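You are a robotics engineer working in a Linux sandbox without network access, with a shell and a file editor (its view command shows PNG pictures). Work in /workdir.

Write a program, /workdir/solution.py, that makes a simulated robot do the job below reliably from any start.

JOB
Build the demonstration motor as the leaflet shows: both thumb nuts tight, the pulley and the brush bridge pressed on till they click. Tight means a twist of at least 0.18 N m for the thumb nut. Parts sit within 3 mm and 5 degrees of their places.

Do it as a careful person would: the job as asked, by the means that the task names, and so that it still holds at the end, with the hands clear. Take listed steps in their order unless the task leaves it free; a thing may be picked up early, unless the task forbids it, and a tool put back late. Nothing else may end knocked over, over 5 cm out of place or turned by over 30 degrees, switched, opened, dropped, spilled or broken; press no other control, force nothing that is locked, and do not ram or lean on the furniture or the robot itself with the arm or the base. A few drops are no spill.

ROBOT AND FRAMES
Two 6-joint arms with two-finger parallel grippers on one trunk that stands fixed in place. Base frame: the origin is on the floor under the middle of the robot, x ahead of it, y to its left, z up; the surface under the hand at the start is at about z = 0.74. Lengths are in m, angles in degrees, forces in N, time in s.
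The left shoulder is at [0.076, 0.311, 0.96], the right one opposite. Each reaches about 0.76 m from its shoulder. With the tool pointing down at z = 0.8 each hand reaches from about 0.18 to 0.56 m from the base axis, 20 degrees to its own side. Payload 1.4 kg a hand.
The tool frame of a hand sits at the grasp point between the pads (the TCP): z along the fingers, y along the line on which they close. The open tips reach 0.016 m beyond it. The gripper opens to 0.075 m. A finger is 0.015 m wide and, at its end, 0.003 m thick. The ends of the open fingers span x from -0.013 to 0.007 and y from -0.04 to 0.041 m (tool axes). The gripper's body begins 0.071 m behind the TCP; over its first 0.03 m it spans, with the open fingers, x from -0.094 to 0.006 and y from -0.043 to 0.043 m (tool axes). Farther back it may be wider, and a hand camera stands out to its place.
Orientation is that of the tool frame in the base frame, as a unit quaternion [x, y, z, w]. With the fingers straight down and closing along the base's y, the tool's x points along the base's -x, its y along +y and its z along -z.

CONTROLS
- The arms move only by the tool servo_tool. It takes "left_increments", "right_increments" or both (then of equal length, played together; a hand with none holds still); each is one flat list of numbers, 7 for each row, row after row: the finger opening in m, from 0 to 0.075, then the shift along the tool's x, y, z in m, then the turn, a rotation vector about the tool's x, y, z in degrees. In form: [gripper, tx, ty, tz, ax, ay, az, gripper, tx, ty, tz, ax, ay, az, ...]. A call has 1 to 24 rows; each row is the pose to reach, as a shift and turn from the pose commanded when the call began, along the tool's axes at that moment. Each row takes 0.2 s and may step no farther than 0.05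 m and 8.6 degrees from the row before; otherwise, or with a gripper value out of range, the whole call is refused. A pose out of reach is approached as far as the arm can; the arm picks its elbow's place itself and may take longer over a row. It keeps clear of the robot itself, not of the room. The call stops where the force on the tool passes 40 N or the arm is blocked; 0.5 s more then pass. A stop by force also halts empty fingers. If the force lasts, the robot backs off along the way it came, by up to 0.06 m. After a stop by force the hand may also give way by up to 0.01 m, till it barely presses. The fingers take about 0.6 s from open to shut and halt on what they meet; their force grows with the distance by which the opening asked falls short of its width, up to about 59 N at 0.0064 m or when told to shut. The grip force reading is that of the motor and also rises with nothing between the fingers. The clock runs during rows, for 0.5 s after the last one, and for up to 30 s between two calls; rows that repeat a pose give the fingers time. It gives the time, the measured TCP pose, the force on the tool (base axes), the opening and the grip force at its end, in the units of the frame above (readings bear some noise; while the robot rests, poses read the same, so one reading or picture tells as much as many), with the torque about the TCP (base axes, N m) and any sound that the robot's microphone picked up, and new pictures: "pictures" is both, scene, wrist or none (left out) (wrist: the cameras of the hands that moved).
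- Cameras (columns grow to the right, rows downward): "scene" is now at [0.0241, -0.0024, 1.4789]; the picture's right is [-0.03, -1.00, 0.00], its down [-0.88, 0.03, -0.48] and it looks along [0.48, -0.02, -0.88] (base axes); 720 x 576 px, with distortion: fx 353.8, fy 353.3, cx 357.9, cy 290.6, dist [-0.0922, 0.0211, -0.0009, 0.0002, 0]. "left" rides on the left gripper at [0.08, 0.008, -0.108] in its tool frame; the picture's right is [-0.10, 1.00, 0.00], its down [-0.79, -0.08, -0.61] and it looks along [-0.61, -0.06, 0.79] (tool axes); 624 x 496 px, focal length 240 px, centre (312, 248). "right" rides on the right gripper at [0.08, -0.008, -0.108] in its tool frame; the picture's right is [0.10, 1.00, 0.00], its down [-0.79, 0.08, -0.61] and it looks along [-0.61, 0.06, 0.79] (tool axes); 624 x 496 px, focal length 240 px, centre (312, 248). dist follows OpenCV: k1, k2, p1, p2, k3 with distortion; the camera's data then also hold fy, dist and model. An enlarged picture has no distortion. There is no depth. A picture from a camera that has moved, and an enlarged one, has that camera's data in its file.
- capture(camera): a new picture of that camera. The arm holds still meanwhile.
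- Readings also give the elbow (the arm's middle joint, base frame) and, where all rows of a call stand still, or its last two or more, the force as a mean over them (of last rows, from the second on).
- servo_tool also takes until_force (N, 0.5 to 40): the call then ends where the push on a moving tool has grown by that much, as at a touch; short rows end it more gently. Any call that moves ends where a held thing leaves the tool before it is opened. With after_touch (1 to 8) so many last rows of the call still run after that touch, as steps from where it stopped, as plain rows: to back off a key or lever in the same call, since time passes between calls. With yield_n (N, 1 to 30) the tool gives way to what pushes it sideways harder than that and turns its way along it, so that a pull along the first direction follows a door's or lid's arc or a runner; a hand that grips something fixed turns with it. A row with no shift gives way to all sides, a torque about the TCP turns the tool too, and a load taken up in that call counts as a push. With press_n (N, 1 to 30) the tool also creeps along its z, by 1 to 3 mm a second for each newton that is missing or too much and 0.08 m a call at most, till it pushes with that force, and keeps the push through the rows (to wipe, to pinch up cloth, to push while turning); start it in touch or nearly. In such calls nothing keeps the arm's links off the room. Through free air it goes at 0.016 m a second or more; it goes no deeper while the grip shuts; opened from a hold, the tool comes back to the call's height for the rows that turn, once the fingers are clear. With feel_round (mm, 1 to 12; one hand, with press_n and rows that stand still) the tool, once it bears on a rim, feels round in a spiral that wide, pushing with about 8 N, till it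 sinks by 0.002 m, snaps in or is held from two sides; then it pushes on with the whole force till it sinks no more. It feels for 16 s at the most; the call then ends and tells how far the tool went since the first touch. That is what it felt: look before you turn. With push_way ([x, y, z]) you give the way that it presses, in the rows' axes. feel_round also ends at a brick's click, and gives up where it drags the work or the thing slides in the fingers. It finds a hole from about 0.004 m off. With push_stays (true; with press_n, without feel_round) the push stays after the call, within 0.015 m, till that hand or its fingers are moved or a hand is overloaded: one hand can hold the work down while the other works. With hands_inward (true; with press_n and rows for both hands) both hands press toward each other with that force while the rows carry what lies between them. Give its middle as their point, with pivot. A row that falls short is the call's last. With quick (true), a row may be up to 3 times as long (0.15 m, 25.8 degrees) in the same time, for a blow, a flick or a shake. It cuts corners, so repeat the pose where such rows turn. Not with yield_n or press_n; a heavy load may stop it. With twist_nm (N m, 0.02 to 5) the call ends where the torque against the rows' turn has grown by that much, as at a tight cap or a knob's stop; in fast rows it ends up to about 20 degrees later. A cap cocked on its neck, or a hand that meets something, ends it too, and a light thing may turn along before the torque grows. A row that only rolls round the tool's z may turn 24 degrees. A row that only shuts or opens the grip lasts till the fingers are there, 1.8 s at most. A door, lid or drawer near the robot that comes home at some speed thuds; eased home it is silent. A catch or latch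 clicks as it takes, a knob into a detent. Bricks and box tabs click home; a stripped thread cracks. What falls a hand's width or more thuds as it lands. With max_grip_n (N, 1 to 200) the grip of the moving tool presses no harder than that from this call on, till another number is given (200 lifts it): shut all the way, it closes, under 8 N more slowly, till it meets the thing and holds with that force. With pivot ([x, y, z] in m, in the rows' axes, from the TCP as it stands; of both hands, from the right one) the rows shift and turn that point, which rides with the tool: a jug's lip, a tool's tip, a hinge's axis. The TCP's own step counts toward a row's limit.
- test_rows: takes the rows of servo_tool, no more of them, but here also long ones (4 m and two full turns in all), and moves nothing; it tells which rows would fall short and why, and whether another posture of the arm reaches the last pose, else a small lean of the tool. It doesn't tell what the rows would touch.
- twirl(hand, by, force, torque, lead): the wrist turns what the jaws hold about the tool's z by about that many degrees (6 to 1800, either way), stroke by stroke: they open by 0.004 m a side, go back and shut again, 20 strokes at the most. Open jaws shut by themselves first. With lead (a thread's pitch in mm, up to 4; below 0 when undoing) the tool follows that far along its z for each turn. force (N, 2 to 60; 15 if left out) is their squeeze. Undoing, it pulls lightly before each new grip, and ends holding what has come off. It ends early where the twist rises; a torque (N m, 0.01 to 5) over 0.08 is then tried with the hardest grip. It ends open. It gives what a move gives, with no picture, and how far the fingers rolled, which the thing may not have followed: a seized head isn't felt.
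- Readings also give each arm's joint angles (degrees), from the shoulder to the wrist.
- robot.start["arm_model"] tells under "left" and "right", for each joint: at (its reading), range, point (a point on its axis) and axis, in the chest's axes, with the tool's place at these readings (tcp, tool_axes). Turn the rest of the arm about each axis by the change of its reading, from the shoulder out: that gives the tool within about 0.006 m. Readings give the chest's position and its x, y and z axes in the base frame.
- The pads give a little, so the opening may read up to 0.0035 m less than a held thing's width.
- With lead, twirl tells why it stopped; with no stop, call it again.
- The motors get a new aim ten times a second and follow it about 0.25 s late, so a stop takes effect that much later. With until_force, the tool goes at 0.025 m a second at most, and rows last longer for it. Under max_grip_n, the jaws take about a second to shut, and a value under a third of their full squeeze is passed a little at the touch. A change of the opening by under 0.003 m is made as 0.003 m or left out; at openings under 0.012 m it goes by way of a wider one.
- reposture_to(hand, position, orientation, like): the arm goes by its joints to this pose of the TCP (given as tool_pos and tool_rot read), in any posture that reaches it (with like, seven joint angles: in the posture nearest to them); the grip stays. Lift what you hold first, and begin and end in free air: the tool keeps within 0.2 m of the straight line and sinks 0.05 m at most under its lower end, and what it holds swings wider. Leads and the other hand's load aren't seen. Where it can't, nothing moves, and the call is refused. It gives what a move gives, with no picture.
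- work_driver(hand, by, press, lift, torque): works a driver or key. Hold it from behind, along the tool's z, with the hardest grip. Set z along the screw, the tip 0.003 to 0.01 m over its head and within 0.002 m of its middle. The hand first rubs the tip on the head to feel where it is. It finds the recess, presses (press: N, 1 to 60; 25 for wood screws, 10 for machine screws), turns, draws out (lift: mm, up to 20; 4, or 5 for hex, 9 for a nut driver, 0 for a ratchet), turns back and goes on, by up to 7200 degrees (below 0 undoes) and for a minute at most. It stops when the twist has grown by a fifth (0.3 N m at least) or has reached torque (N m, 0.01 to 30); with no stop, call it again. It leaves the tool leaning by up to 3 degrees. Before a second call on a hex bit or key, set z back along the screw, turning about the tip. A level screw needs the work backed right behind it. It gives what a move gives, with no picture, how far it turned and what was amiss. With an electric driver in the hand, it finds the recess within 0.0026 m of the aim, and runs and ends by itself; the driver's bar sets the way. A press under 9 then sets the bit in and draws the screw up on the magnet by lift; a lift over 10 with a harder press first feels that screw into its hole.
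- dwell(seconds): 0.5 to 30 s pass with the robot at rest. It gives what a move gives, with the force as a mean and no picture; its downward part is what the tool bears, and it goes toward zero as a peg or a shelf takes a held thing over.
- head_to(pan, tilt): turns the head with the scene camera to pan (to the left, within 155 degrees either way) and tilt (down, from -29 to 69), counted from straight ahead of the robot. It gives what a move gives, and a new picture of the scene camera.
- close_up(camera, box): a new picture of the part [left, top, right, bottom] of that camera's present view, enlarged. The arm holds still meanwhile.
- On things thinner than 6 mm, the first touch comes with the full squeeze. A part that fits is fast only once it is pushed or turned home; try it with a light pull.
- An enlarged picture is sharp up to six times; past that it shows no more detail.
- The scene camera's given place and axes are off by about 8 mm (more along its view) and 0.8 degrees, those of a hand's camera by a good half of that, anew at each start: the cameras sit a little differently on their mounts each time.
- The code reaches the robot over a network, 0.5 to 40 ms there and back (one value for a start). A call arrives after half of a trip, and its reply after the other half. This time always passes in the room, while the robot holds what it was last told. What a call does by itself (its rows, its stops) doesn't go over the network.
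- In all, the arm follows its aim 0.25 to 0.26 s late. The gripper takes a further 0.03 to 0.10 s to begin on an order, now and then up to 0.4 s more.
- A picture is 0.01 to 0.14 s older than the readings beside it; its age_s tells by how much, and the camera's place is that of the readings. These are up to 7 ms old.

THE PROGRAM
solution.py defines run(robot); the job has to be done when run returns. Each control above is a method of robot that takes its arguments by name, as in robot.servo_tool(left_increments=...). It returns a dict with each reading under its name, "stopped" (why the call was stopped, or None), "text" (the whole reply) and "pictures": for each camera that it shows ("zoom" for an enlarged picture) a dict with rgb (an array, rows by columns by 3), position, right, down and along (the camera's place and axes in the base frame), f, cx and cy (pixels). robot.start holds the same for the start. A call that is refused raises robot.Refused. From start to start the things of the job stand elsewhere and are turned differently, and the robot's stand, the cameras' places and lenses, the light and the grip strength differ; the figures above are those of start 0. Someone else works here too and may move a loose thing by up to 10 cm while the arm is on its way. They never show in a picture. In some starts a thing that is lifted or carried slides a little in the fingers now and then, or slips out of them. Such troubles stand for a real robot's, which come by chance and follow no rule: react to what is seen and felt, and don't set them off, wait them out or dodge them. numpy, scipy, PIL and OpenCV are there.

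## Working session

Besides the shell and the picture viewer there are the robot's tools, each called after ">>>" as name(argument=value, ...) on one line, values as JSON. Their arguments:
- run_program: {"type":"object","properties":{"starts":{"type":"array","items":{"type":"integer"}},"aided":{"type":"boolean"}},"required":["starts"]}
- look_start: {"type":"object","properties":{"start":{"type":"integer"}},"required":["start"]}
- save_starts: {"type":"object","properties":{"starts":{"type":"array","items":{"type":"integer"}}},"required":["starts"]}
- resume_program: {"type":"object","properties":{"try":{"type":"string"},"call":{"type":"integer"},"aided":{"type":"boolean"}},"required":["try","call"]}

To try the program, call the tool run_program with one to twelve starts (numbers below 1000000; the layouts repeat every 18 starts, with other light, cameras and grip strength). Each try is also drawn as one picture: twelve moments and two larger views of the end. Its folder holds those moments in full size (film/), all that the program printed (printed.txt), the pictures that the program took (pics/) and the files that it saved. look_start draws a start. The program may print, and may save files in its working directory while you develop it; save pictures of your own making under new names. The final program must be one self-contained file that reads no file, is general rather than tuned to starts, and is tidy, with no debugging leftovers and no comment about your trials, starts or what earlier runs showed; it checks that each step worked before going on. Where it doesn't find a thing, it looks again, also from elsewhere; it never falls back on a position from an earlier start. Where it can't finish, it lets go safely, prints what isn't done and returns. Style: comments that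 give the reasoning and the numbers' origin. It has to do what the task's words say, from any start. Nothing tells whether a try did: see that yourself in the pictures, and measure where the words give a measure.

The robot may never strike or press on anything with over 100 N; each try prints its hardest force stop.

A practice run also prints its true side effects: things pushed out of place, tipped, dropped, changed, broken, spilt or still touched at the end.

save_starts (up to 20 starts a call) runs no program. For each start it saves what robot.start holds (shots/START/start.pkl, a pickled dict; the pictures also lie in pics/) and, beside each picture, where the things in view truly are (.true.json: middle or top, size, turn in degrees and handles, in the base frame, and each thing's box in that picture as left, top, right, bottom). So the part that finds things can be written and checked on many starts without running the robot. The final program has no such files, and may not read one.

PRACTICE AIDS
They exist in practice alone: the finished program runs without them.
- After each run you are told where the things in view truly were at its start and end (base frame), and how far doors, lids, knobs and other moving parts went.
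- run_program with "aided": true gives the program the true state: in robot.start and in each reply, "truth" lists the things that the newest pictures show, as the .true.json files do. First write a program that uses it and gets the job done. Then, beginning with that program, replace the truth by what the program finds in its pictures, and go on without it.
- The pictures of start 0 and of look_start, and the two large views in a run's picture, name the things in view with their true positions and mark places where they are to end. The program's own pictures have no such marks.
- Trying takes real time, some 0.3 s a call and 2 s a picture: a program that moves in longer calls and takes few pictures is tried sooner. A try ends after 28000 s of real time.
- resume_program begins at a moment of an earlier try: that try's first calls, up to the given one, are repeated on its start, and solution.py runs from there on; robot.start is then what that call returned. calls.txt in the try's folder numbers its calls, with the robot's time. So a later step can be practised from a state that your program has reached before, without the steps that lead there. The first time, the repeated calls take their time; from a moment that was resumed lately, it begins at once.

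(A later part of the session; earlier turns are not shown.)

View /tmp/m.png

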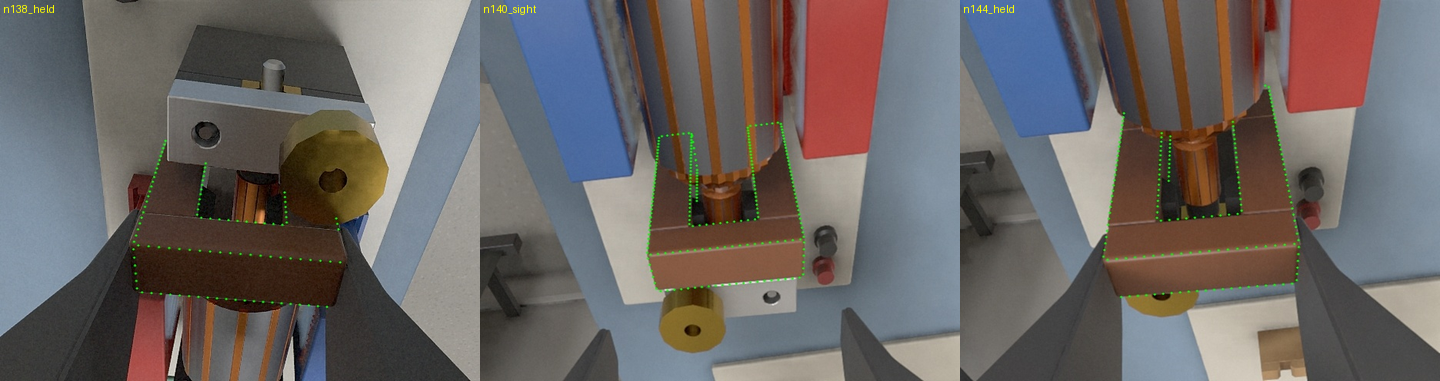

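```bash
cd /workdir; wc -l src/*.py exp/k.py exp/full.py; cat mk.sh; cat exp/full.py; cat exp/k.py; cat src/a_kin.py src/b_model.py src/c_parts.py
```

```text
   161 src/a_kin.py
   112 src/b_model.py
   186 src/c_parts.py
   243 src/d_vision.py
   279 src/e_world.py
   273 src/f_arm.py
   210 src/g_cell.py
   143 src/h_grasp.py
   256 src/i_job.py
   139 src/j_base.py
   192 src/k_insert.py
   276 src/l_build.py
    50 exp/k.py
     2 exp/full.py
  2522 total
#!/bin/bash
cat /workdir/src/*.py /workdir/exp/k.py "$@" > /workdir/solution.py && python3 -c "import ast;ast.parse(open('/workdir/solution.py').read())"
def run(robot):
    c=Builder(Counted(robot)); guarded(c.build)
import time, pickle, os, traceback
np.set_printoptions(precision=2, suppress=True, linewidth=200)
LOG=open('log.txt','w'); T0=time.time(); WALL=3300
def log(*a): print(*a,file=LOG,flush=True)
def six(T): return np.r_[T[:3,3]*1000,np.degrees(rotvec(T))].round(1)
def keep(v,tag,extra=None):
    cv2.imwrite(tag+'.png',v.rgb[:,:,::-1]); pickle.dump(dict(f=v.f,cx=v.c[0]+.5,cy=v.c[1]+.5,position=v.T[:3,3],right=v.T[:3,0],down=v.T[:3,1],along=v.T[:3,2],r=extra),open(tag+'.pkl','wb'))
def down(p,yaw=0,tilt=0): return pose(p)@rot('z',yaw)@DOWN@rot('y',tilt)
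NOTE=[0]
def note(tag,view,things,*a):
    NOTE[0]+=1; name='n%03d_%s'%(NOTE[0],tag); log(name,*a); keep(view,name,dict(things=[T for _,T in things],white=view.white,name=a[0]))
    im=np.ascontiguousarray((255*(view.rgb[:,:,::-1]/255.)**0.7).astype(np.uint8))
    for sh,T in things[:1]:
        if T is not None:
            for u in in_sight(sh,T,view,things[1:])[1]: cv2.circle(im,tuple(int(x) for x in u*16),14,(0,255,0),-1,cv2.LINE_AA,4)
    cv2.imwrite(name+'.jpg',im)
class Halt(BaseException): pass
class Counted:
    def __init__(s,robot): s.r=robot; s.start=robot.start; s.n=0; s.Refused=robot.Refused; s.t=0
    def __getattr__(s,k):
        def f(**a):
            if time.time()-T0>WALL or os.path.exists('/workdir/STOP'): raise Halt()
            s.n+=1; r=getattr(s.r,k)(**a); s.t=r.get('time_s',s.t)
            x=[l for l in r.get('text','').split('\n') if l.strip() and 'joints allow' not in l and not l.startswith(('left_','right_','chest','head','time'))]
            if x and k not in('close_up','capture','head_to'): log('  SAYS',s.n,k,x)
            return r
        return f
def mark(c,tag):
    w=c.world; S=dict(levelled=c.levelled,white=c.white,scene=c.scene,table=w.table,boards=[(b.high,T) for b,T in w.boards],cradle=w.cradle and w.cradle[1],leaflet=w.leaflet and (w.leaflet[0].__dict__,w.leaflet[1]),base=w.base.T,
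      parts=[(p.T,p.seat and SEATS.index(p.seat)) for p in w.parts],fastened=[p.fastened for p in w.parts],arms=[dict(errors=a.errors,opening=a.opening,bias=a.bias,command=a.command,strained=a.strained,white=a.white,grasp=a.grasp) for a in c.arms],
      loads=[a.load and (w.parts.index(a.load),a.hold.__dict__) for a in c.arms],q=[a.q for a in c.arms])
    pickle.dump(S,open(f'cp_{tag}.pkl','wb')); log('CHECKPOINT',tag,'call',c.robot.n,'sim %.0f wall %.0f cpu %.0f'%(c.robot.t,time.time()-T0,time.process_time()))
def restore(c,path):
    S=pickle.load(open(path,'rb')); w=c.world; c.levelled,c.white,c.scene,w.table,w.base.T=S['levelled'],S['white'],S['scene'],S['table'],S['base']
    for h,T in S['boards']: b=Shape(10); b.box(-h[0]/MM,h[0]/MM,-h[1]/MM,h[1]/MM,0,6); w.boards.append((b.done(),T))
    if S['cradle'] is not None: w.cradle=CRADLE,S['cradle']
    if S['leaflet']: b=Shape(); b.__dict__=S['leaflet'][0]; w.leaflet=b,S['leaflet'][1]
    for p,(T,i) in zip(w.parts,S["parts"]): p.T=T; p.top=UP if T is None else T[:3,2]; p.seat=None if i is None else SEATS[i]; p.on_base=p.seat and p.seat.T
    for p,f in zip(w.parts,S.get('fastened',())): p.fastened=f
    w.walls=w.table[w.table[:,0]>-0.5]
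    for a in c.arms: a.walls=w.walls
    for a,d in zip(c.arms,S['arms']): a.__dict__.update(d)
    for a,l in zip(c.arms,S.get('loads',())):
        if l: a.load=w.parts[l[0]]; a.load.held=True; a.hold=Hold(**l[1])
    return S
def guarded(f):
    try: f()
    except Halt: log('HALTED'); print('watchdog')
    except Trouble as e: log('GAVE UP',e); print('gave up',e)
    except Exception: log(traceback.format_exc()); print('CRASH')
import functools
import itertools
import math

import cv2
import numpy as np
from scipy.optimize import least_squares
from scipy.spatial import ConvexHull
from scipy.spatial.transform import Rotation

MM = 0.001
UP = np.array([0.0, 0.0, 1.0])


# ---------------------------------------------------------------- poses

def pose(p=(0, 0, 0), R=None):
    T = np.eye(4)
    T[:3, 3] = p
    if R is not None:
        T[:3, :3] = R
    return T


def rot(axis, deg):
    c, s = math.cos(math.radians(deg)), math.sin(math.radians(deg))
    i, j = {'x': (1, 2), 'y': (2, 0), 'z': (0, 1)}[axis]
    T = np.eye(4)
    T[i, i], T[i, j], T[j, i], T[j, j] = c, -s, s, c
    return T


def inv(T):
    return pose(-T[:3, :3].T @ T[:3, 3], T[:3, :3].T)


def apply(T, P):
    return np.asarray(P) @ T[:3, :3].T + T[:3, 3]


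def rotvec(R):
    return Rotation.from_matrix(R[:3, :3]).as_rotvec()


def turn(v):
    return cv2.Rodrigues(np.asarray(v, float))[0]


def unit(v):
    return np.asarray(v, float) / np.linalg.norm(v)


def wrap(deg, period=360.0):
    return (deg + period / 2) % period - period / 2


def gap(A, B):
    """Distance (m) and angle (degrees) between two poses."""
    c = (np.sum(A[:3, :3] * B[:3, :3]) - 1) / 2
    return float(np.linalg.norm(A[:3, 3] - B[:3, 3])), math.degrees(math.acos(min(1.0, max(-1.0, c))))


def blend(A, B, t):
    return pose(A[:3, 3] + t * (B[:3, 3] - A[:3, 3]), A[:3, :3] @ turn(t * rotvec(A[:3, :3].T @ B[:3, :3])))


def shifted(T, d):
    T = T.copy()
    T[..., :3, 3] += d
    return T


def level(v, to=UP):
    """The smallest rotation that turns the direction v up (or to another direction)."""
    axis = np.cross(v, to)
    angle = math.atan2(np.linalg.norm(axis), np.dot(v, to))
    if np.linalg.norm(axis) < 1e-9:
        axis = np.cross(v, (0.6, 0.8, 0.0))
    return turn(unit(axis) * angle)


def yaw_of(T):
    return math.degrees(math.atan2(T[1, 0], T[0, 0]))


DOWN = rot('y', 180)        # fingers straight down, closing along the base's y


# ---------------------------------------------------------------- kinematics
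# Link lengths are those of robot.start["arm_model"] at a square posture. Joint angles are
# kept in the right arm's signs; the left arm reads joints 1, 5 and 6 the other way round.

SHOULDER_Z, SHOULDER_R, UPPER_ARM, WRIST = 0.96, 0.02, 0.264, 0.074
FOREARM, FOREARM_BEND = math.hypot(0.245, 0.06), math.degrees(math.atan2(0.06, 0.245))
TCP_FROM_WRIST = np.array([0.044, 0.0, 0.1663])
Q_LOW = np.array([-148.0, -88, 2, -88, 2, -118])
Q_HIGH = np.array([148.0, 118, 175, 88, 178, 118])
SIDE = {'left': 1, 'right': -1}


def joints_read(hand, reading):
    q = np.delete(np.array(reading[hand + '_joint angles'], float), 2)
    return q if hand == 'right' else np.array([-q[0], q[1], q[2], q[3], 180 - q[4], -q[5]])


def links(hand, q):
    """Frames at the shoulder, the elbow, the wrist's pitch joint, its middle and the TCP."""
    shoulder = pose((0.06, 0.3 * SIDE[hand], SHOULDER_Z)) @ rot('z', q[0]) @ pose((SHOULDER_R, 0, 0)) @ rot('y', q[1])
    elbow = shoulder @ pose((0, 0, UPPER_ARM)) @ rot('y', q[2] - 90)
    pitch = elbow @ pose((0.245, 0, 0.06)) @ rot('y', q[3] - 90)
    wrist = pitch @ pose((0, 0, -WRIST)) @ rot('x', 90 - q[4])
    return shoulder, elbow, pitch, wrist, wrist @ rot('z', -q[5]) @ DOWN @ pose(TCP_FROM_WRIST)


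def fk(hand, q):
    return links(hand, q)[-1]


def ik(hand, T):
    """Elbow-up joint angles for one TCP pose or many; not numbers where the arm is too short."""
    x, z = np.moveaxis(T[..., :3, 0], -1, 0), np.moveaxis(T[..., :3, 2], -1, 0)
    w = np.moveaxis(T[..., :3, 3] - T[..., :3, :3] @ TCP_FROM_WRIST - (0.06, 0.3 * SIDE[hand], SHOULDER_Z), -1, 0)
    q1 = np.arctan2(w[1], w[0])
    c1, s1 = np.cos(q1), np.sin(q1)
    pitch = np.arctan2(-z[2], z[0] * c1 + z[1] * s1)
    r = np.hypot(w[0], w[1]) - SHOULDER_R - WRIST * np.cos(pitch)
    h = w[2] + WRIST * np.sin(pitch)
    c = (r * r + h * h - UPPER_ARM ** 2 - FOREARM ** 2) / (2 * UPPER_ARM * FOREARM)
    bend = np.arccos(np.where(np.abs(c) <= 1, c, np.nan))
    q2 = np.degrees(np.arctan2(r, h) - np.arctan2(FOREARM * np.sin(bend), UPPER_ARM + FOREARM * c))
    q3 = np.degrees(bend) + FOREARM_BEND
    q4 = wrap(np.degrees(pitch) + 90 - q2 - q3)
    q5 = np.degrees(np.arccos(np.clip(z[1] * c1 - z[0] * s1, -1, 1)))
    x0 = -np.array([np.sin(pitch) * c1, np.sin(pitch) * s1, np.cos(pitch)])     # the tool's x with no roll
    q6 = np.degrees(np.arctan2(-(x0 * np.moveaxis(T[..., :3, 1], -1, 0)).sum(0), (x0 * x).sum(0)))
    return np.stack([np.degrees(q1), q2, q3, q4, q5, q6], -1)


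def slack(q):
    """Degrees left to the nearest joint limit; a nearly straight elbow counts as one."""
    return np.nan_to_num(np.minimum(np.minimum(q - Q_LOW, Q_HIGH - q).min(-1), q[..., 2] - FOREARM_BEND - 12), nan=-90.0)


# The hand's corners (camera, body, fingertips) and the wrist, in the tool's frame, and the radius
# that each stands for; the last radius is that of the forearm's end.
CORNERS = np.array([(x, k * y, z) for k in (-1, 1) for x, y, z in ((114, 30, -112), (98, 30, -91), (80, 30, -145), (-94, 60, -60),
                                                                  (-40, 60, -60), (9, 60, -60), (0, 35, 16))] + [(-44, 0, -166)]) * MM
RADII = np.r_[np.zeros(14), 0.06, 0.06]
STAND = np.array([0.155, 0.435, 0.855])     # the front corner of the robot's platform, as its cameras see it


def berth(hand, T, q, walls):
    """How far (m) the hand and the forearm stay from the platform, the arms' feet and the walls."""
    q1, upper, fore = np.radians([q[..., 0], q[..., 1], q[..., 1] + q[..., 2] - FOREARM_BEND])
    r = SHOULDER_R + UPPER_ARM * np.sin(upper) + FOREARM * np.sin(fore)
    end = np.stack([0.06 + r * np.cos(q1), 0.3 * SIDE[hand] + r * np.sin(q1), SHOULDER_Z + UPPER_ARM * np.cos(upper) + FOREARM * np.cos(fore)], -1)
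    P = np.concatenate([CORNERS @ np.swapaxes(T[..., :3, :3], -1, -2) + T[..., None, :3, 3], end[..., None, :]], -2)
    x, y, z = P[..., 0], np.abs(P[..., 1]), P[..., 2]
    gaps = [np.max([x - STAND[0], y - STAND[1], z - STAND[2]], 0), np.maximum(np.hypot(x - 0.06, y - 0.3) - 0.06, z - 1.02)]
    gaps += [-(P[..., :2] @ wall[:2] + wall[2]) for wall in walls]
    return np.nan_to_num((np.min(gaps, 0) - RADII).min(-1))


# ---------------------------------------------------------------- shapes

class Shape:
    """A thing as points along its edges (to fit it to pictures) and convex solids (to tell
    what hides or touches what). Sizes are given in mm and kept in m."""

    def __init__(self, step=2.0):
        self.step, self.rows, self.solids = step, [], []

    def edge(self, a, b, n1, n2, sharp=True, bevel=0.0, step=None):
        """A straight edge between two faces. One that isn't sharp shows only as an outline."""
        a, b = np.array(a, float), np.array(b, float)
        length = np.linalg.norm(b - a)
        n = max(1, int(length / (step or self.step) + 0.5))
        for t in (np.arange(n) + 0.5) / n:
            self.rows.append(np.r_[(a + t * (b - a)) * MM, (b - a) / length, n1, n2, sharp, bevel * MM])

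    def solid(self, corners):
        V = np.array(corners, float) * MM
        planes = np.unique(ConvexHull(V).equations.round(7), axis=0)
        self.solids.append((planes, V))

    def block(self, x0, x1, y0, y1, z0, z1):
        self.solid([(x, y, z) for x in (x0, x1) for y in (y0, y1) for z in (z0, z1)])

    def prism(self, outline, lo, hi, axis=2, bevel=0.0, ends=(0, 1), step=None):
        """Edges of a counter-clockwise outline drawn out along an axis."""
        def at(p, h):
            return np.roll([p[0], p[1], h], axis - 2)
        pts = np.array(outline, float)
        sides = [at(unit((q[1] - p[1], p[0] - q[0])), 0) for p, q in zip(pts, np.roll(pts, -1, 0))]
        for i, (p, q) in enumerate(zip(pts, np.roll(pts, -1, 0))):
            for k in ends:
                self.edge(at(p, (lo, hi)[k]), at(q, (lo, hi)[k]), sides[i], at((0, 0), 2 * k - 1), True, bevel, step)
            sharp = sides[i] @ sides[i - 1] < 0.8
            self.edge(at(p, lo), at(p, hi), sides[i], sides[i - 1], sharp, bevel * sharp, step)

    def box(self, x0, x1, y0, y1, z0, z1, **how):
        self.prism([(x0, y0), (x1, y0), (x1, y1), (x0, y1)], z0, z1, **how)
        self.block(x0, x1, y0, y1, z0, z1)

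    def cylinder(self, r, lo, hi, centre=(0, 0), axis=2, n=20, ends=(0, 1), step=None):
        self.prism(circle(r, n) + centre, lo, hi, axis, ends=ends, step=step)
        self.solid([np.roll([*p, h], axis - 2) for p in circle(r, min(n, 10)) + centre for h in (lo, hi)])

    def ring(self, r, h, facing, centre=(0, 0), axis=2, step=99):
        """The rim of a hole in a flat face."""
        pts = [np.roll([*p, h], axis - 2) for p in circle(r, 12) * 1.035 + centre]
        normal = np.roll([0, 0, facing], axis - 2)
        for p, q in zip(pts, pts[1:] + pts[:1]):
            self.edge(p, q, normal, normal, step=step)

    def done(self):
        A = np.array(self.rows).reshape(-1, 14)
        self.P, self.D, self.N1, self.N2 = A[:, 0:3], A[:, 3:6], A[:, 6:9], A[:, 9:12]
        self.sharp, self.bevel = A[:, 12] > 0, A[:, 13]
        self.corners = np.vstack([V for _, V in self.solids])
        spread = np.random.default_rng(0).uniform(self.corners.min(0), self.corners.max(0), (2000, 3))
        self.filling = spread[depth_in(self, spread) > 0.0008][:60]
        self.low, self.high = self.corners.min(0), self.corners.max(0)
        seams = np.vstack([np.linspace(V[i], V[j], 2 + int(np.linalg.norm(V[i] - V[j]) / 0.006)) for _, V in self.solids
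                           for face in ConvexHull(V).simplices for i, j in zip(face, np.roll(face, 1))])
        seams = seams[np.unique(np.rint(seams / 0.004), axis=0, return_index=True)[1]]
        self.skin = np.vstack([self.corners, seams[depth_in(self, seams) < 0.0005]])
        self.sides = {}
        del self.rows
        return self

    def exposed(self, way):
        """Which edge points the shape itself leaves in sight from about this direction."""
        key = tuple(np.rint(4 * way).astype(int))
        if key not in self.sides:
            self.sides[key] = ~hidden(unit(key), self.P, [(self, np.eye(4))])
        return self.sides[key]


def circle(r, n):
    a = np.arange(n) * 2 * np.pi / n
    return r * np.c_[np.cos(a), np.sin(a)]


def depth_in(shape, P):
    """How deep (m) points lie in a shape; outside, about their distance from it, below 0."""
    return -np.min([(P @ planes[:, :3].T + planes[:, 3]).max(1) for planes, _ in shape.solids], axis=0)


def hidden(eye, P, things, margin=0.0004):
    """Which points lie behind a solid of the (shape, pose) pairs, seen from the eye."""
    out = np.zeros(len(P), bool)
    for shape, T in things:
        back = inv(T)
        o, Q = apply(back, eye), apply(back, P)
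        for planes, _ in shape.solids:
            start = (planes[:, :3] @ o + planes[:, 3] + margin)[:, None]
            rate = planes[:, :3] @ (Q - o).T
            rate[np.abs(rate) < 1e-12] = 1e-12
            t = -start / rate
            out |= np.where(rate < 0, t, 0).max(0) < np.where(rate > 0, t, 1).min(0)
    return out


def clearance(A, B, far=0.03):
    """The gap (m) between two (shape, pose) pairs, up to far; below 0 where they overlap."""
    least = far
    for (a, S), (b, T) in ((A, B), (B, A)):
        P = apply(inv(T) @ S, a.skin)
        P = P[np.all((P > b.low - far) & (P < b.high + far), axis=1)]
        if len(P):
            least = min(least, -depth_in(b, P).max())
    return least


# ---------------------------------------------------------------- the kit and the hand
# All sizes in mm, measured by fitting these shapes to enlarged pictures. The base's frame lies
# on its plate: x toward the pulley's end, y toward the blue pocket and the threaded studs.

TABLE, BOARD, PLATE = 0.74, 0.746, 0.758        # heights of the three surfaces (m)
POST_X, ROD_Y, ROD_TOP, STUD_TOP = 70, 16, 64, 73
PIN_X, PIN_Y, PIN_TOP = -41, 19, 13.5
POCKET_X, POCKET_Y, POCKET_TOP = 12, 36, 12.2
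POST_TOP, AXIS_Z = 53.6, 50                     # a post's height, and the shaft's in its slot


def make_base():
    s = Shape(3)
    s.box(-125, 125, -65, 65, -14.7, 0, bevel=1.5, step=6)
    s.block(-120, 120, -60, 60, -18, -14)
    for x in (-POST_X, POST_X):
        for y, top in ((-ROD_Y, ROD_TOP), (ROD_Y, STUD_TOP)):
            s.cylinder(2.9, 3, top - 1.5, (x, y), ends=())
            s.ring(1.75, top, 1, (x, y))
    for y in (-PIN_Y, PIN_Y):
        s.cylinder(1.9, 1, PIN_TOP - 2, (PIN_X, y), ends=())
    for y in (-POCKET_Y, POCKET_Y):
        x0, x1, y0, y1 = POCKET_X - 29.4, POCKET_X + 29.4, y - 14.4, y + 14.4
        s.prism([(x0, y0), (x1, y0), (x1, y1), (x0, y1)], 0, POCKET_TOP)
        s.prism([(x0 + 3.8, y0 + 3.8), (x0 + 3.8, y1 - 3.8), (x1 - 3.8, y1 - 3.8), (x1 - 3.8, y0 + 3.8)], 0, 8, ends=(0,))
        for wall in ((x0, x1, y0, y0 + 3.8), (x0, x1, y1 - 3.8, y1), (x0, x0 + 3.8, y0, y1), (x1 - 3.8, x1, y0, y1)):
            s.block(*wall, 0, POCKET_TOP - 0.8)
    for x in (-108, -90):                       # the two terminals
        s.cylinder(6.1, 0, 4, (x, -48), n=12)
        s.cylinder(4.5, 4, 12.2, (x, -48), n=12, ends=(1,))
    return s.done()


def make_post():
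    s = Shape(2)
    half = [(26, 0), (26, POST_TOP), (5.6, POST_TOP), (3.35, 51.4), (3.35, 47)]
    s.prism(half + [(-y, z) for y, z in half[::-1]], -8.9, 8.9, axis=0)
    s.block(-9, 9, -26, 26, 0, 47)
    for k in (-1, 1):
        s.solid([(x, k * y, z) for x in (-9, 9) for y, z in half[:4] + [(3.35, 0)]])
        s.ring(3.5, POST_TOP, 1, (0, k * ROD_Y))
        s.ring(3.5, 0, -1, (0, k * ROD_Y))
        s.edge((-9, k * 8.2, POST_TOP), (9, k * 8.2, POST_TOP), UP, UP)         # where the brass ends
        for x in (-1, 1):
            s.edge((8.9 * x, k * 8.2, 47), (8.9 * x, k * 8.2, POST_TOP), (x, 0, 0), (x, 0, 0))
            s.edge((8.9 * x, k * 8.2, 47), (8.9 * x, k * 3.35, 47), (x, 0, 0), (x, 0, 0))
    return s.done()


def make_bar():
    s = Shape(2)
    s.box(-9, 9, -26, 26, 0, 12, bevel=0.5)
    for y in (-ROD_Y, ROD_Y):
        s.ring(3.5, 12, 1, (0, y))
        s.ring(3.5, 0, -1, (0, y))
    return s.done()


def make_magnet():
    s = Shape(2.5)
    s.box(-25, 25, -10, 10, 0, 70, bevel=1.0)
    return s.done()


def make_nut():
    s = Shape(2)
    s.cylinder(13, 3.8, 15, n=12)
    s.cylinder(8, 0, 3.8, ends=(0,))
    s.ring(3.25, 15, 1)
    s.ring(3.25, 0, -1)
    return s.done()


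def make_pulley():
    s = Shape(2)
    s.cylinder(17, 0, 5, n=32)
    s.cylinder(13.3, 5, 10, ends=())
    s.cylinder(17, 10, 15, n=32)
    s.ring(4, 15, 1, step=1)
    s.ring(4, 0, -1, step=1)
    return s.done()


def make_armature():
    """Along z, from the commutator's end to the pulley's; 0 is midway between the spacers."""
    s = Shape(2)
    for r, lo, hi, ends in ((2.95, -85, -60.8, (0,)), (5.95, -60.8, -52.6, (0,)), (7, -52.6, -30.5, (0, 1)),
                            (2.95, -30.5, -22, ()), (5.95, 46, 60.8, (1,)), (2.95, 60.8, 81.2, ()),
                            (4.95, 81.2, 86.2, (0, 1)), (2.95, 86.2, 99.2, (1,))):
        s.cylinder(r, lo, hi, ends=ends)
    s.cylinder(22.2, -13.3, 37.5, n=36)
    s.solid([(*p, z) for z, r in ((-22, 10), (-17, 19), (41, 19), (46, 10)) for p in circle(r, 10)])
    return s.done()


def make_cradle():
    """The two wooden rests, in the frame of an armature that lies with its x down."""
    s = Shape(6)
    for z in (-70, 70):
        s.box(-3, 30, -20, 20, z - 7, z + 7)
    return s.done()


def make_bridge():
    s = Shape(2.5)
    s.prism([(-26, 0), (-12, 0), (-12, 66.5), (12, 66.5), (12, 0), (26, 0), (26, 80), (-26, 80)], -8, 8, axis=0)
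    s.block(-8, 8, -26, 26, 66.5, 80)
    for k in (-1, 1):
        s.block(-8, 8, k * 12, k * 26, 0, 68)
        s.block(-4, 4, k * 7, k * 12, 45, 56)       # the brushes
        s.ring(2.4, 0, -1, (0, k * PIN_Y))
    return s.done()


@functools.lru_cache(maxsize=None)
def make_hand(half, camera=True):
    """The hand in the tool's frame, each finger half (mm) from the middle: they are thin plates
    with a straight edge on the camera's side and a slanting one on the other."""
    s = Shape(1.5)
    cuts = [(16, -4.9, 0, 2.7), (-10.7, -25.4, 0, 7.6), (-45, -60, 4.6, 20.8)]    # z, back x, inner y, outer y
    for side in (-1, 1):
        rims = [np.array([(7, half + y0, z), (7, half + y1, z), (x, half + y1, z), (x, half + y0, z)]) * (1, side, 1)
                for z, x, y0, y1 in cuts]
        for A, B in zip(rims, rims[1:]):
            s.solid(np.vstack([A, B]))
            faces = [unit(np.cross(A[(i + 1) % 4] - A[i], B[i] - A[i])) for i in range(4)]
            faces = [n * np.sign(n @ (a - A.mean(0))) for n, a in zip(faces, A)]
            for i in range(4):
                s.edge(A[i], B[i], faces[i], faces[i - 1], sharp=False)
                if A is rims[0]:
                    s.edge(A[i], A[(i + 1) % 4], faces[i], (0, 0, 1), sharp=False, step=1)
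        s.solid([(x, side * (half + y), z) for z, back, out in ((-45, -60, 21), (-56, -90, 29), (-68, -90, 29))
                 for x in (8, back) for y in (0, out)])
    s.block(-94, 9, -45, 45, -84, -58)
    s.block(-76, -12, -32, 32, -160, -84)
    if camera:
        s.solid([(x, y, z) for y in (-30, 30) for x, z in ((-12, -100), (64, -118), (98, -91), (114, -112), (80, -145), (-12, -145))])
    return s.done()


class Kind:
    """A kind of thing. paint tells its colour from the tones (see tones). round: it may stand
    turned any way about its z. flips: it looks the same upside down. tilts: the angles between
    its z and the vertical at which it may be found."""

    def __init__(self, name, shape, paint, round=False, flips=False, tilts=None):
        self.name, self.shape, self.paint, self.round, self.flips = name, shape, paint, round, flips
        self.low, self.high = shape.low, shape.high
        self.middle, self.size = (self.low + self.high) / 2, self.high - self.low
        self.radius = np.linalg.norm(shape.corners - self.middle, axis=1).max()
        ups = [(math.sin(t) * math.cos(a), math.sin(t) * math.sin(a), math.cos(t))
               for t in np.radians(tilts or range(0, 91 if flips else 181, 15))
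               for a in ([0] if round else np.linspace(-np.pi / 2, np.pi / 2, 1 + 2 * int(6 * math.sin(t) + 0.5)))]
        self.attitudes = np.array([rot('z', yaw)[:3, :3] @ level(up) for up in ups
                                   for yaw in range(0, 1 if round and abs(up[2]) > 0.999 else 360, 4 if tilts else 10)])


# The colour limits lie between the clusters that the kit's paints form in the tones.
BASE = Kind('base', make_base(), lambda r, b, v: (abs(r) < 0.12) & (abs(b) < 0.12) & (v > -0.5), tilts=(0,))
POST = Kind('post', make_post(), lambda r, b, v: (v < -0.8) & (r < 0.15) & (abs(b) < 0.3))
BAR = Kind('bar', make_bar(), lambda r, b, v: (abs(r + 0.02) < 0.06) & (abs(b - 0.07) < 0.05) & (v > -0.6) | (v > 0.3) & (b > -0.1),
           flips=True)
NUT = Kind('nut', make_nut(), lambda r, b, v: (b < -0.55) & (r < 0.4) | (v > 0.3) & (b < -0.15), round=True)
PULLEY = Kind('pulley', make_pulley(), lambda r, b, v: (b < -0.8) & (abs(r - 0.22) < 0.15) & (v > -0.5), round=True, flips=True)
ARMATURE = Kind('armature', make_armature(), lambda r, b, v: (r > 0.3) & (b < -0.5) & (r > -0.42 * b) | (v < -0.6) & (b < 0.15) & (r > -0.1),
                round=True, tilts=(80, 90, 100))
RED = Kind('red magnet', make_magnet(), lambda r, b, v: (r > 0.65) & (b > -0.3), flips=True)
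BLUE = Kind('blue magnet', make_magnet(), lambda r, b, v: (r < -0.28) & (b > 0.4), flips=True)
BRIDGE = Kind('bridge', make_bridge(), lambda r, b, v: (abs(r - 0.47) < 0.14) & (abs(b + 0.33) < 0.15) & (v < -0.3))
CRADLE = make_cradle()
for kind, mass in ((POST, 0.06), (BAR, 0.025), (NUT, 0.03), (PULLEY, 0.03), (ARMATURE, 0.36), (RED, 0.2), (BLUE, 0.2), (BRIDGE, 0.05)):
    kind.mass = mass


def is_table(r, b, v):
    return (abs(r + 0.2) < 0.07) & (abs(b - 0.21) < 0.07) & (v > -0.9)


def is_green_board(r, b, v):
    return (abs(r + 0.37) < 0.07) & (abs(b + 0.13) < 0.07) & (v > -0.9)


def is_cream_board(r, b, v):
    return (abs(r - 0.01) < 0.06) & (abs(b + 0.04) < 0.06) & (v > -0.6)
```

```bash
cd /workdir; cat src/d_vision.py
```

```text
# ---------------------------------------------------------------- fitting shapes to pictures

def camera_of(picture):
    u, _, vt = np.linalg.svd(np.array([picture['right'], picture['down'], picture['along']]).T)
    return pose(picture['position'], u @ vt)


class View:
    """An undistorted picture with its camera's pose."""

    def __init__(self, picture, T=None, white=None):
        self.picture, self.rgb, self.white = picture, np.asarray(picture['rgb']), white
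        self.f, self.c = picture['f'], np.array([picture['cx'], picture['cy']]) - 0.5
        self.T = camera_of(picture) if T is None else T
        self.eye = self.T[:3, 3]
        self.size = np.array(self.rgb.shape[1::-1])
        self.blurred = {}

    def project(self, P):
        X = (np.asarray(P) - self.eye) @ self.T[:3, :3]
        return self.c + self.f * X[..., :2] / np.maximum(X[..., 2:], 1e-4)

    def ray(self, uv):
        uv = np.asarray(uv, float)
        return np.concatenate([(uv - self.c) / self.f, np.ones_like(uv[..., :1])], -1) @ self.T[:3, :3].T

    def on_level(self, uv, z):
        d = self.ray(uv)
        return self.eye + d * (z - self.eye[2]) / d[..., 2:]

    def inside(self, uv, border=4):
        return np.all((uv > border) & (uv < self.size - 1 - border), axis=-1)

    def around(self, P, half, grain):
        """The picture within half (m) of a point, redrawn at grain (m) to the pixel."""
        zoom = (P - self.eye) @ self.T[:3, 2] / (self.f * grain)
        n = int(2 * half / grain)
        shift = n / 2 - zoom * self.project(P)
        source = self.rgb if zoom > 0.75 else self.smooth(0.4 / zoom)
        rgb = cv2.warpAffine(source, np.c_[zoom * np.eye(2), shift], (n, n), borderMode=cv2.BORDER_REPLICATE)
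        cx, cy = zoom * self.c + shift + 0.5
        return View({'rgb': rgb, 'f': self.f * zoom, 'cx': cx, 'cy': cy}, self.T, self.white)

    def tones(self):
        if 'tones' not in self.blurred:
            self.blurred['tones'] = tones(self.smooth(1), np.float32(self.white))
        return self.blurred['tones']

    def smooth(self, sigma):
        sigma = round(sigma * 2) / 2
        if sigma not in self.blurred:
            self.blurred[sigma] = cv2.GaussianBlur(self.rgb.astype(np.float32), (0, 0), sigma)
        return self.blurred[sigma]


def outline(shape, T, eye):
    """Points and directions (base frame) of the edges that face the eye, and their indices."""
    to_eye = apply(inv(T), eye) - shape.P
    to_eye /= np.linalg.norm(to_eye, axis=1, keepdims=True)
    a, b = (shape.N1 * to_eye).sum(1), (shape.N2 * to_eye).sum(1)
    keep = np.flatnonzero(np.where(shape.sharp, np.maximum(a, b) > 0.06, a * b < 0))
    P, D, both = shape.P[keep], shape.D[keep], shape.N1[keep] + shape.N2[keep]
    # A rounded edge shows where the sight line grazes it, or else at the middle of its arc.
    graze = np.cross(D, to_eye[keep])
    graze *= np.sign((graze * both).sum(1, keepdims=True))
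    out = np.where((a * b < 0)[keep, None], graze, both)
    P = P + shape.bevel[keep, None] * (out / (np.linalg.norm(out, axis=1, keepdims=True) + 1e-9) - both)
    return apply(T, P), D @ T[:3, :3].T, keep


def normals(view, P, D):
    uv = view.project(P)
    t = view.project(P + 1e-4 * D) - uv
    t /= np.linalg.norm(t, axis=-1, keepdims=True) + 1e-12
    return uv, np.stack([-t[..., 1], t[..., 0]], -1)


def in_sight(shape, T, view, others=()):
    """The edge points that the picture can show: places, pixels, normals and indices."""
    P, D, index = outline(shape, T, view.eye)
    uv, n = normals(view, P, D)
    ok = view.inside(uv)
    ok[ok] = ~hidden(view.eye, apply(T, shape.P[index[ok]]), [(shape, T), *others])
    return P[ok], uv[ok], n[ok], index[ok]


def steps_across(view, uv, n, reach):
    """Up to three steps in tone along each normal: their offsets (px) and how sure each is."""
    pitch = max(1.0, reach / 12)
    s = np.arange(-int(reach / pitch) - 2, int(reach / pitch) + 3) * pitch
    t = np.c_[n[:, 1], -n[:, 0]]
    image, profile = view.smooth(max(1.0, 0.7 * pitch)), 0
    for k in (-3, -1, 1, 3):
        grid = (uv[:, None] + s[:, None] * n[:, None] + k * math.sqrt(pitch) * t[:, None]).astype(np.float32)
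        profile = profile + cv2.remap(image, grid, None, cv2.INTER_LINEAR, borderMode=cv2.BORDER_REPLICATE) / 4
    g = np.linalg.norm(profile[:, 2:] - profile[:, :-2], axis=2) / 2
    left, mid, right = g[:, :-2], g[:, 1:-1], g[:, 2:]
    peak = np.where((mid > left) & (mid >= right), mid, 0)
    where = s[2:-2] + pitch * 0.5 * (left - right) / np.minimum(left - 2 * mid + right, -1e-9) * (peak > 0)
    peak = peak / (profile[:, 2:-2].mean(2) + 24)       # as contrast, so dim light changes nothing
    best = np.argsort(-peak, axis=1)[:, :3]
    peak = np.take_along_axis(peak, best, 1)
    return np.take_along_axis(where, best, 1), peak ** 3 / (peak ** 3 + 0.028 ** 3)


class Fit:
    """A fitted pose; support is the share of the edge points in sight that found a step."""

    def __init__(self, T, support=0.0, count=0, info=None):
        self.T, self.support, self.count, self.info = T, support, count, info


def fit(shape, T, views, others=(), reach=0.004, prior=None, stop=0.7):
    """Moves the pose till the shape's edges lie on steps in the pictures, from a wide search
    (reach, m) down to a narrow one. others: (shape, pose) pairs that may hide it.
    prior: (pose, 6 standard deviations: m along, then degrees about the base's axes)."""
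    middle = shape.corners.mean(0)
    T0, spread = prior or (T, (0.02, 0.02, 0.02, 20, 20, 20))
    stiff = 1 / (np.array(spread) * np.r_[1, 1, 1, [np.pi / 180] * 3]) ** 2
    scale = [v.f / max(np.linalg.norm(apply(T, middle) - v.eye), 0.05) for v in views]
    width, last = reach, False
    while not last:
        last = width * max(scale) <= 4.5 * stop
        seen = []
        for view, px in zip(views, scale):
            P, uv, n, _ = in_sight(shape, T, view, others)
            if len(P) > 3:
                r = max(width * px, 3.0)
                seen.append((view, apply(inv(T), P), uv, n, *steps_across(view, uv, n, r), r))
        if not seen:
            return Fit(T)
        for shrink in (0.5, 0.4, 0.3, 0.25):
            c = apply(T, middle)
            H = np.diag(stiff)
            g = stiff * np.r_[apply(T0, middle) - c, rotvec(T0[:3, :3] @ T[:3, :3].T)]
            found = count = 0
            for view, local, uv, n, offset, sure, r in seen:
                P = apply(T, local)
                X = (P - view.eye) @ view.T[:3, :3]
                miss = offset - ((view.project(P) - uv) * n).sum(1, keepdims=True)
                sigma = max(r * shrink, stop)
                w = sure * np.exp(-0.5 * (miss / sigma) ** 2)
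                w /= w.sum(1, keepdims=True) + 0.15
                d = (np.c_[n, -(n * X[:, :2]).sum(1) / X[:, 2]] * (view.f / X[:, 2:])) @ view.T[:3, :3].T
                J = np.c_[d, np.cross(P - c, d)]
                # Neighbouring points err together, so each counts as a fraction of a measurement.
                H += 0.2 / sigma ** 2 * (J.T * w.sum(1)) @ J
                g += 0.2 / sigma ** 2 * J.T @ (w * miss).sum(1)
                found += (sure * np.exp(-0.5 * (miss / (2 * stop)) ** 2)).max(1).sum()
                count += len(P)
            x = np.linalg.solve(H, g)
            T = pose(c + x[:3], turn(x[3:])) @ pose(-c) @ T
        width *= 0.55
    return Fit(T, found / count, count, H)


def edge_maps(view):
    """For each of 8 directions, how surely a step across it lies within a pixel or two."""
    image = view.smooth(0.5)
    gx, gy = (cv2.Sobel(image, -1, i, 1 - i, scale=1 / 8) / (image.mean(2, keepdims=True) + 24) for i in (1, 0))
    a, b = (gx * gx - gy * gy).sum(2), (2 * gx * gy).sum(2)
    maps = []
    for t in np.arange(8) * np.pi / 4:
        g = np.maximum(a * math.cos(t) + b * math.sin(t) - 0.6 * np.hypot(a, b), 0) / 0.4
        maps.append(cv2.GaussianBlur(cv2.dilate(g / (g + 0.05 ** 2), np.ones((2, 2))), (0, 0), 0.9))
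    return np.array(maps, np.float32)


def tones(rgb, white):
    """Logarithms of red over green, of blue over green and of brightness, all against the white
    of the base's plate, so that the light's colour and strength drop out."""
    A = np.log((rgb / white + 0.03) / 1.03)
    return A[..., 0] - A[..., 1], A[..., 2] - A[..., 1], A.max(-1)


def covered(view, things):
    """The pixels that the solids of these (shape, pose) pairs cover."""
    mask = np.zeros(view.size[::-1], np.uint8)
    for shape, T in things:
        for _, corners in shape.solids:
            uv = np.clip(view.project(apply(T, corners)), -9000, 9000)
            cv2.fillConvexPoly(mask, cv2.convexHull(np.rint(uv).astype(np.int32)), 1)
    return mask


def search(kind, attitudes, view, centre, reach, others=(), keep=4):
    """The likeliest poses of a thing whose middle shows within reach (m) of centre. Every
    attitude is slid over the picture and scored by the steps under its edges and the colour
    within it; what the others hide counts neither way."""
    shape, grain = kind.shape, max(0.0008, kind.radius / 50)
    n = int(reach / grain / 2) + 1
    v = view.around(centre, 1.4 * kind.radius + (2 * n + 4) * grain, grain)
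    painted = kind.paint(*v.tones()).astype(np.float32)
    maps = np.concatenate([edge_maps(v), cv2.GaussianBlur(painted, (0, 0), 1)[None]])
    maps[:, (covered(v, others) > 0) & (painted == 0)] = 0.3
    slides = np.lib.stride_tricks.sliding_window_view(maps, (4 * n + 1, 4 * n + 1), axis=(1, 2))[..., ::2, ::2]

    def cells(P):
        uv = v.project(centre + (P - kind.middle) @ attitudes.transpose(0, 2, 1))
        return uv, np.clip(np.rint(uv - 2 * n).astype(int), 0, slides.shape[1] - 1)
    some = np.random.default_rng(0).permutation(len(shape.P))[:max(160, 100000 // len(attitudes))]
    to_eye = unit(v.eye - centre) @ attitudes
    a, b = to_eye @ shape.N1[some].T, to_eye @ shape.N2[some].T
    shown = np.where(shape.sharp[some], np.maximum(a, b) > 0.1, a * b < 0)
    weight = np.where(a * b < 0, 1.0, 0.5).astype(np.float32)      # outlines show better than folds
    uv, cell = cells(shape.P[some])
    t = cells(shape.P[some] + 1e-4 * shape.D[some])[0] - uv
    way = np.rint(np.arctan2(t[..., 0], -t[..., 1]) * 8 / np.pi).astype(int) % 8
    within = cells(shape.filling[:25])[1]
    found = []
    for i in range(len(attitudes)):
        k = shown[i] & shape.exposed(to_eye[i])[some]
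        score = weight[i, k] @ slides[way[i, k], cell[i, k, 1], cell[i, k, 0]].reshape(-1, (2 * n + 1) ** 2)
        score *= 0.3 + slides[8, within[i, :, 1], within[i, :, 0]].sum(0).ravel() / 25
        row, col = divmod(score.argmax(), 2 * n + 1)
        found.append((score.max() / (weight[i, k].sum() + 1) ** 0.8, i, 2 * (col - n), 2 * (row - n)))
    poses = []
    for _, i, du, dv in sorted(found, reverse=True)[:40 * keep]:
        T = pose(v.on_level(v.project(centre) + (du, dv), centre[2]), attitudes[i]) @ pose(-kind.middle)
        if all(apart(kind, T, other) > 0.25 * kind.radius for other in poses):
            poses.append(T)
            if len(poses) == keep:
                break
    return poses


def apart(kind, A, B):
    """How far (m) two poses of a part lie apart, not counting the turns that don't show."""
    if kind.round:
        ends = kind.middle + np.outer((-1, 1), UP) * kind.radius
        a, b = apply(A, ends), apply(B, ends)
        return min(np.linalg.norm(a - c, axis=1).max() for c in (b, b[::-1])[:1 + kind.flips])
    a = apply(A, kind.shape.corners)
    return min(np.linalg.norm(a - apply(B @ S, kind.shape.corners), axis=1).max()
               for S in twins(kind)[:1 if kind is BASE else 4])


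def twins(kind):
    """The half turns after which a part looks as before."""
    axes = 'zxy' if kind.flips else 'z'
    return [np.eye(4)] + [pose(kind.middle) @ rot(axis, 180) @ pose(-kind.middle) for axis in axes]
```

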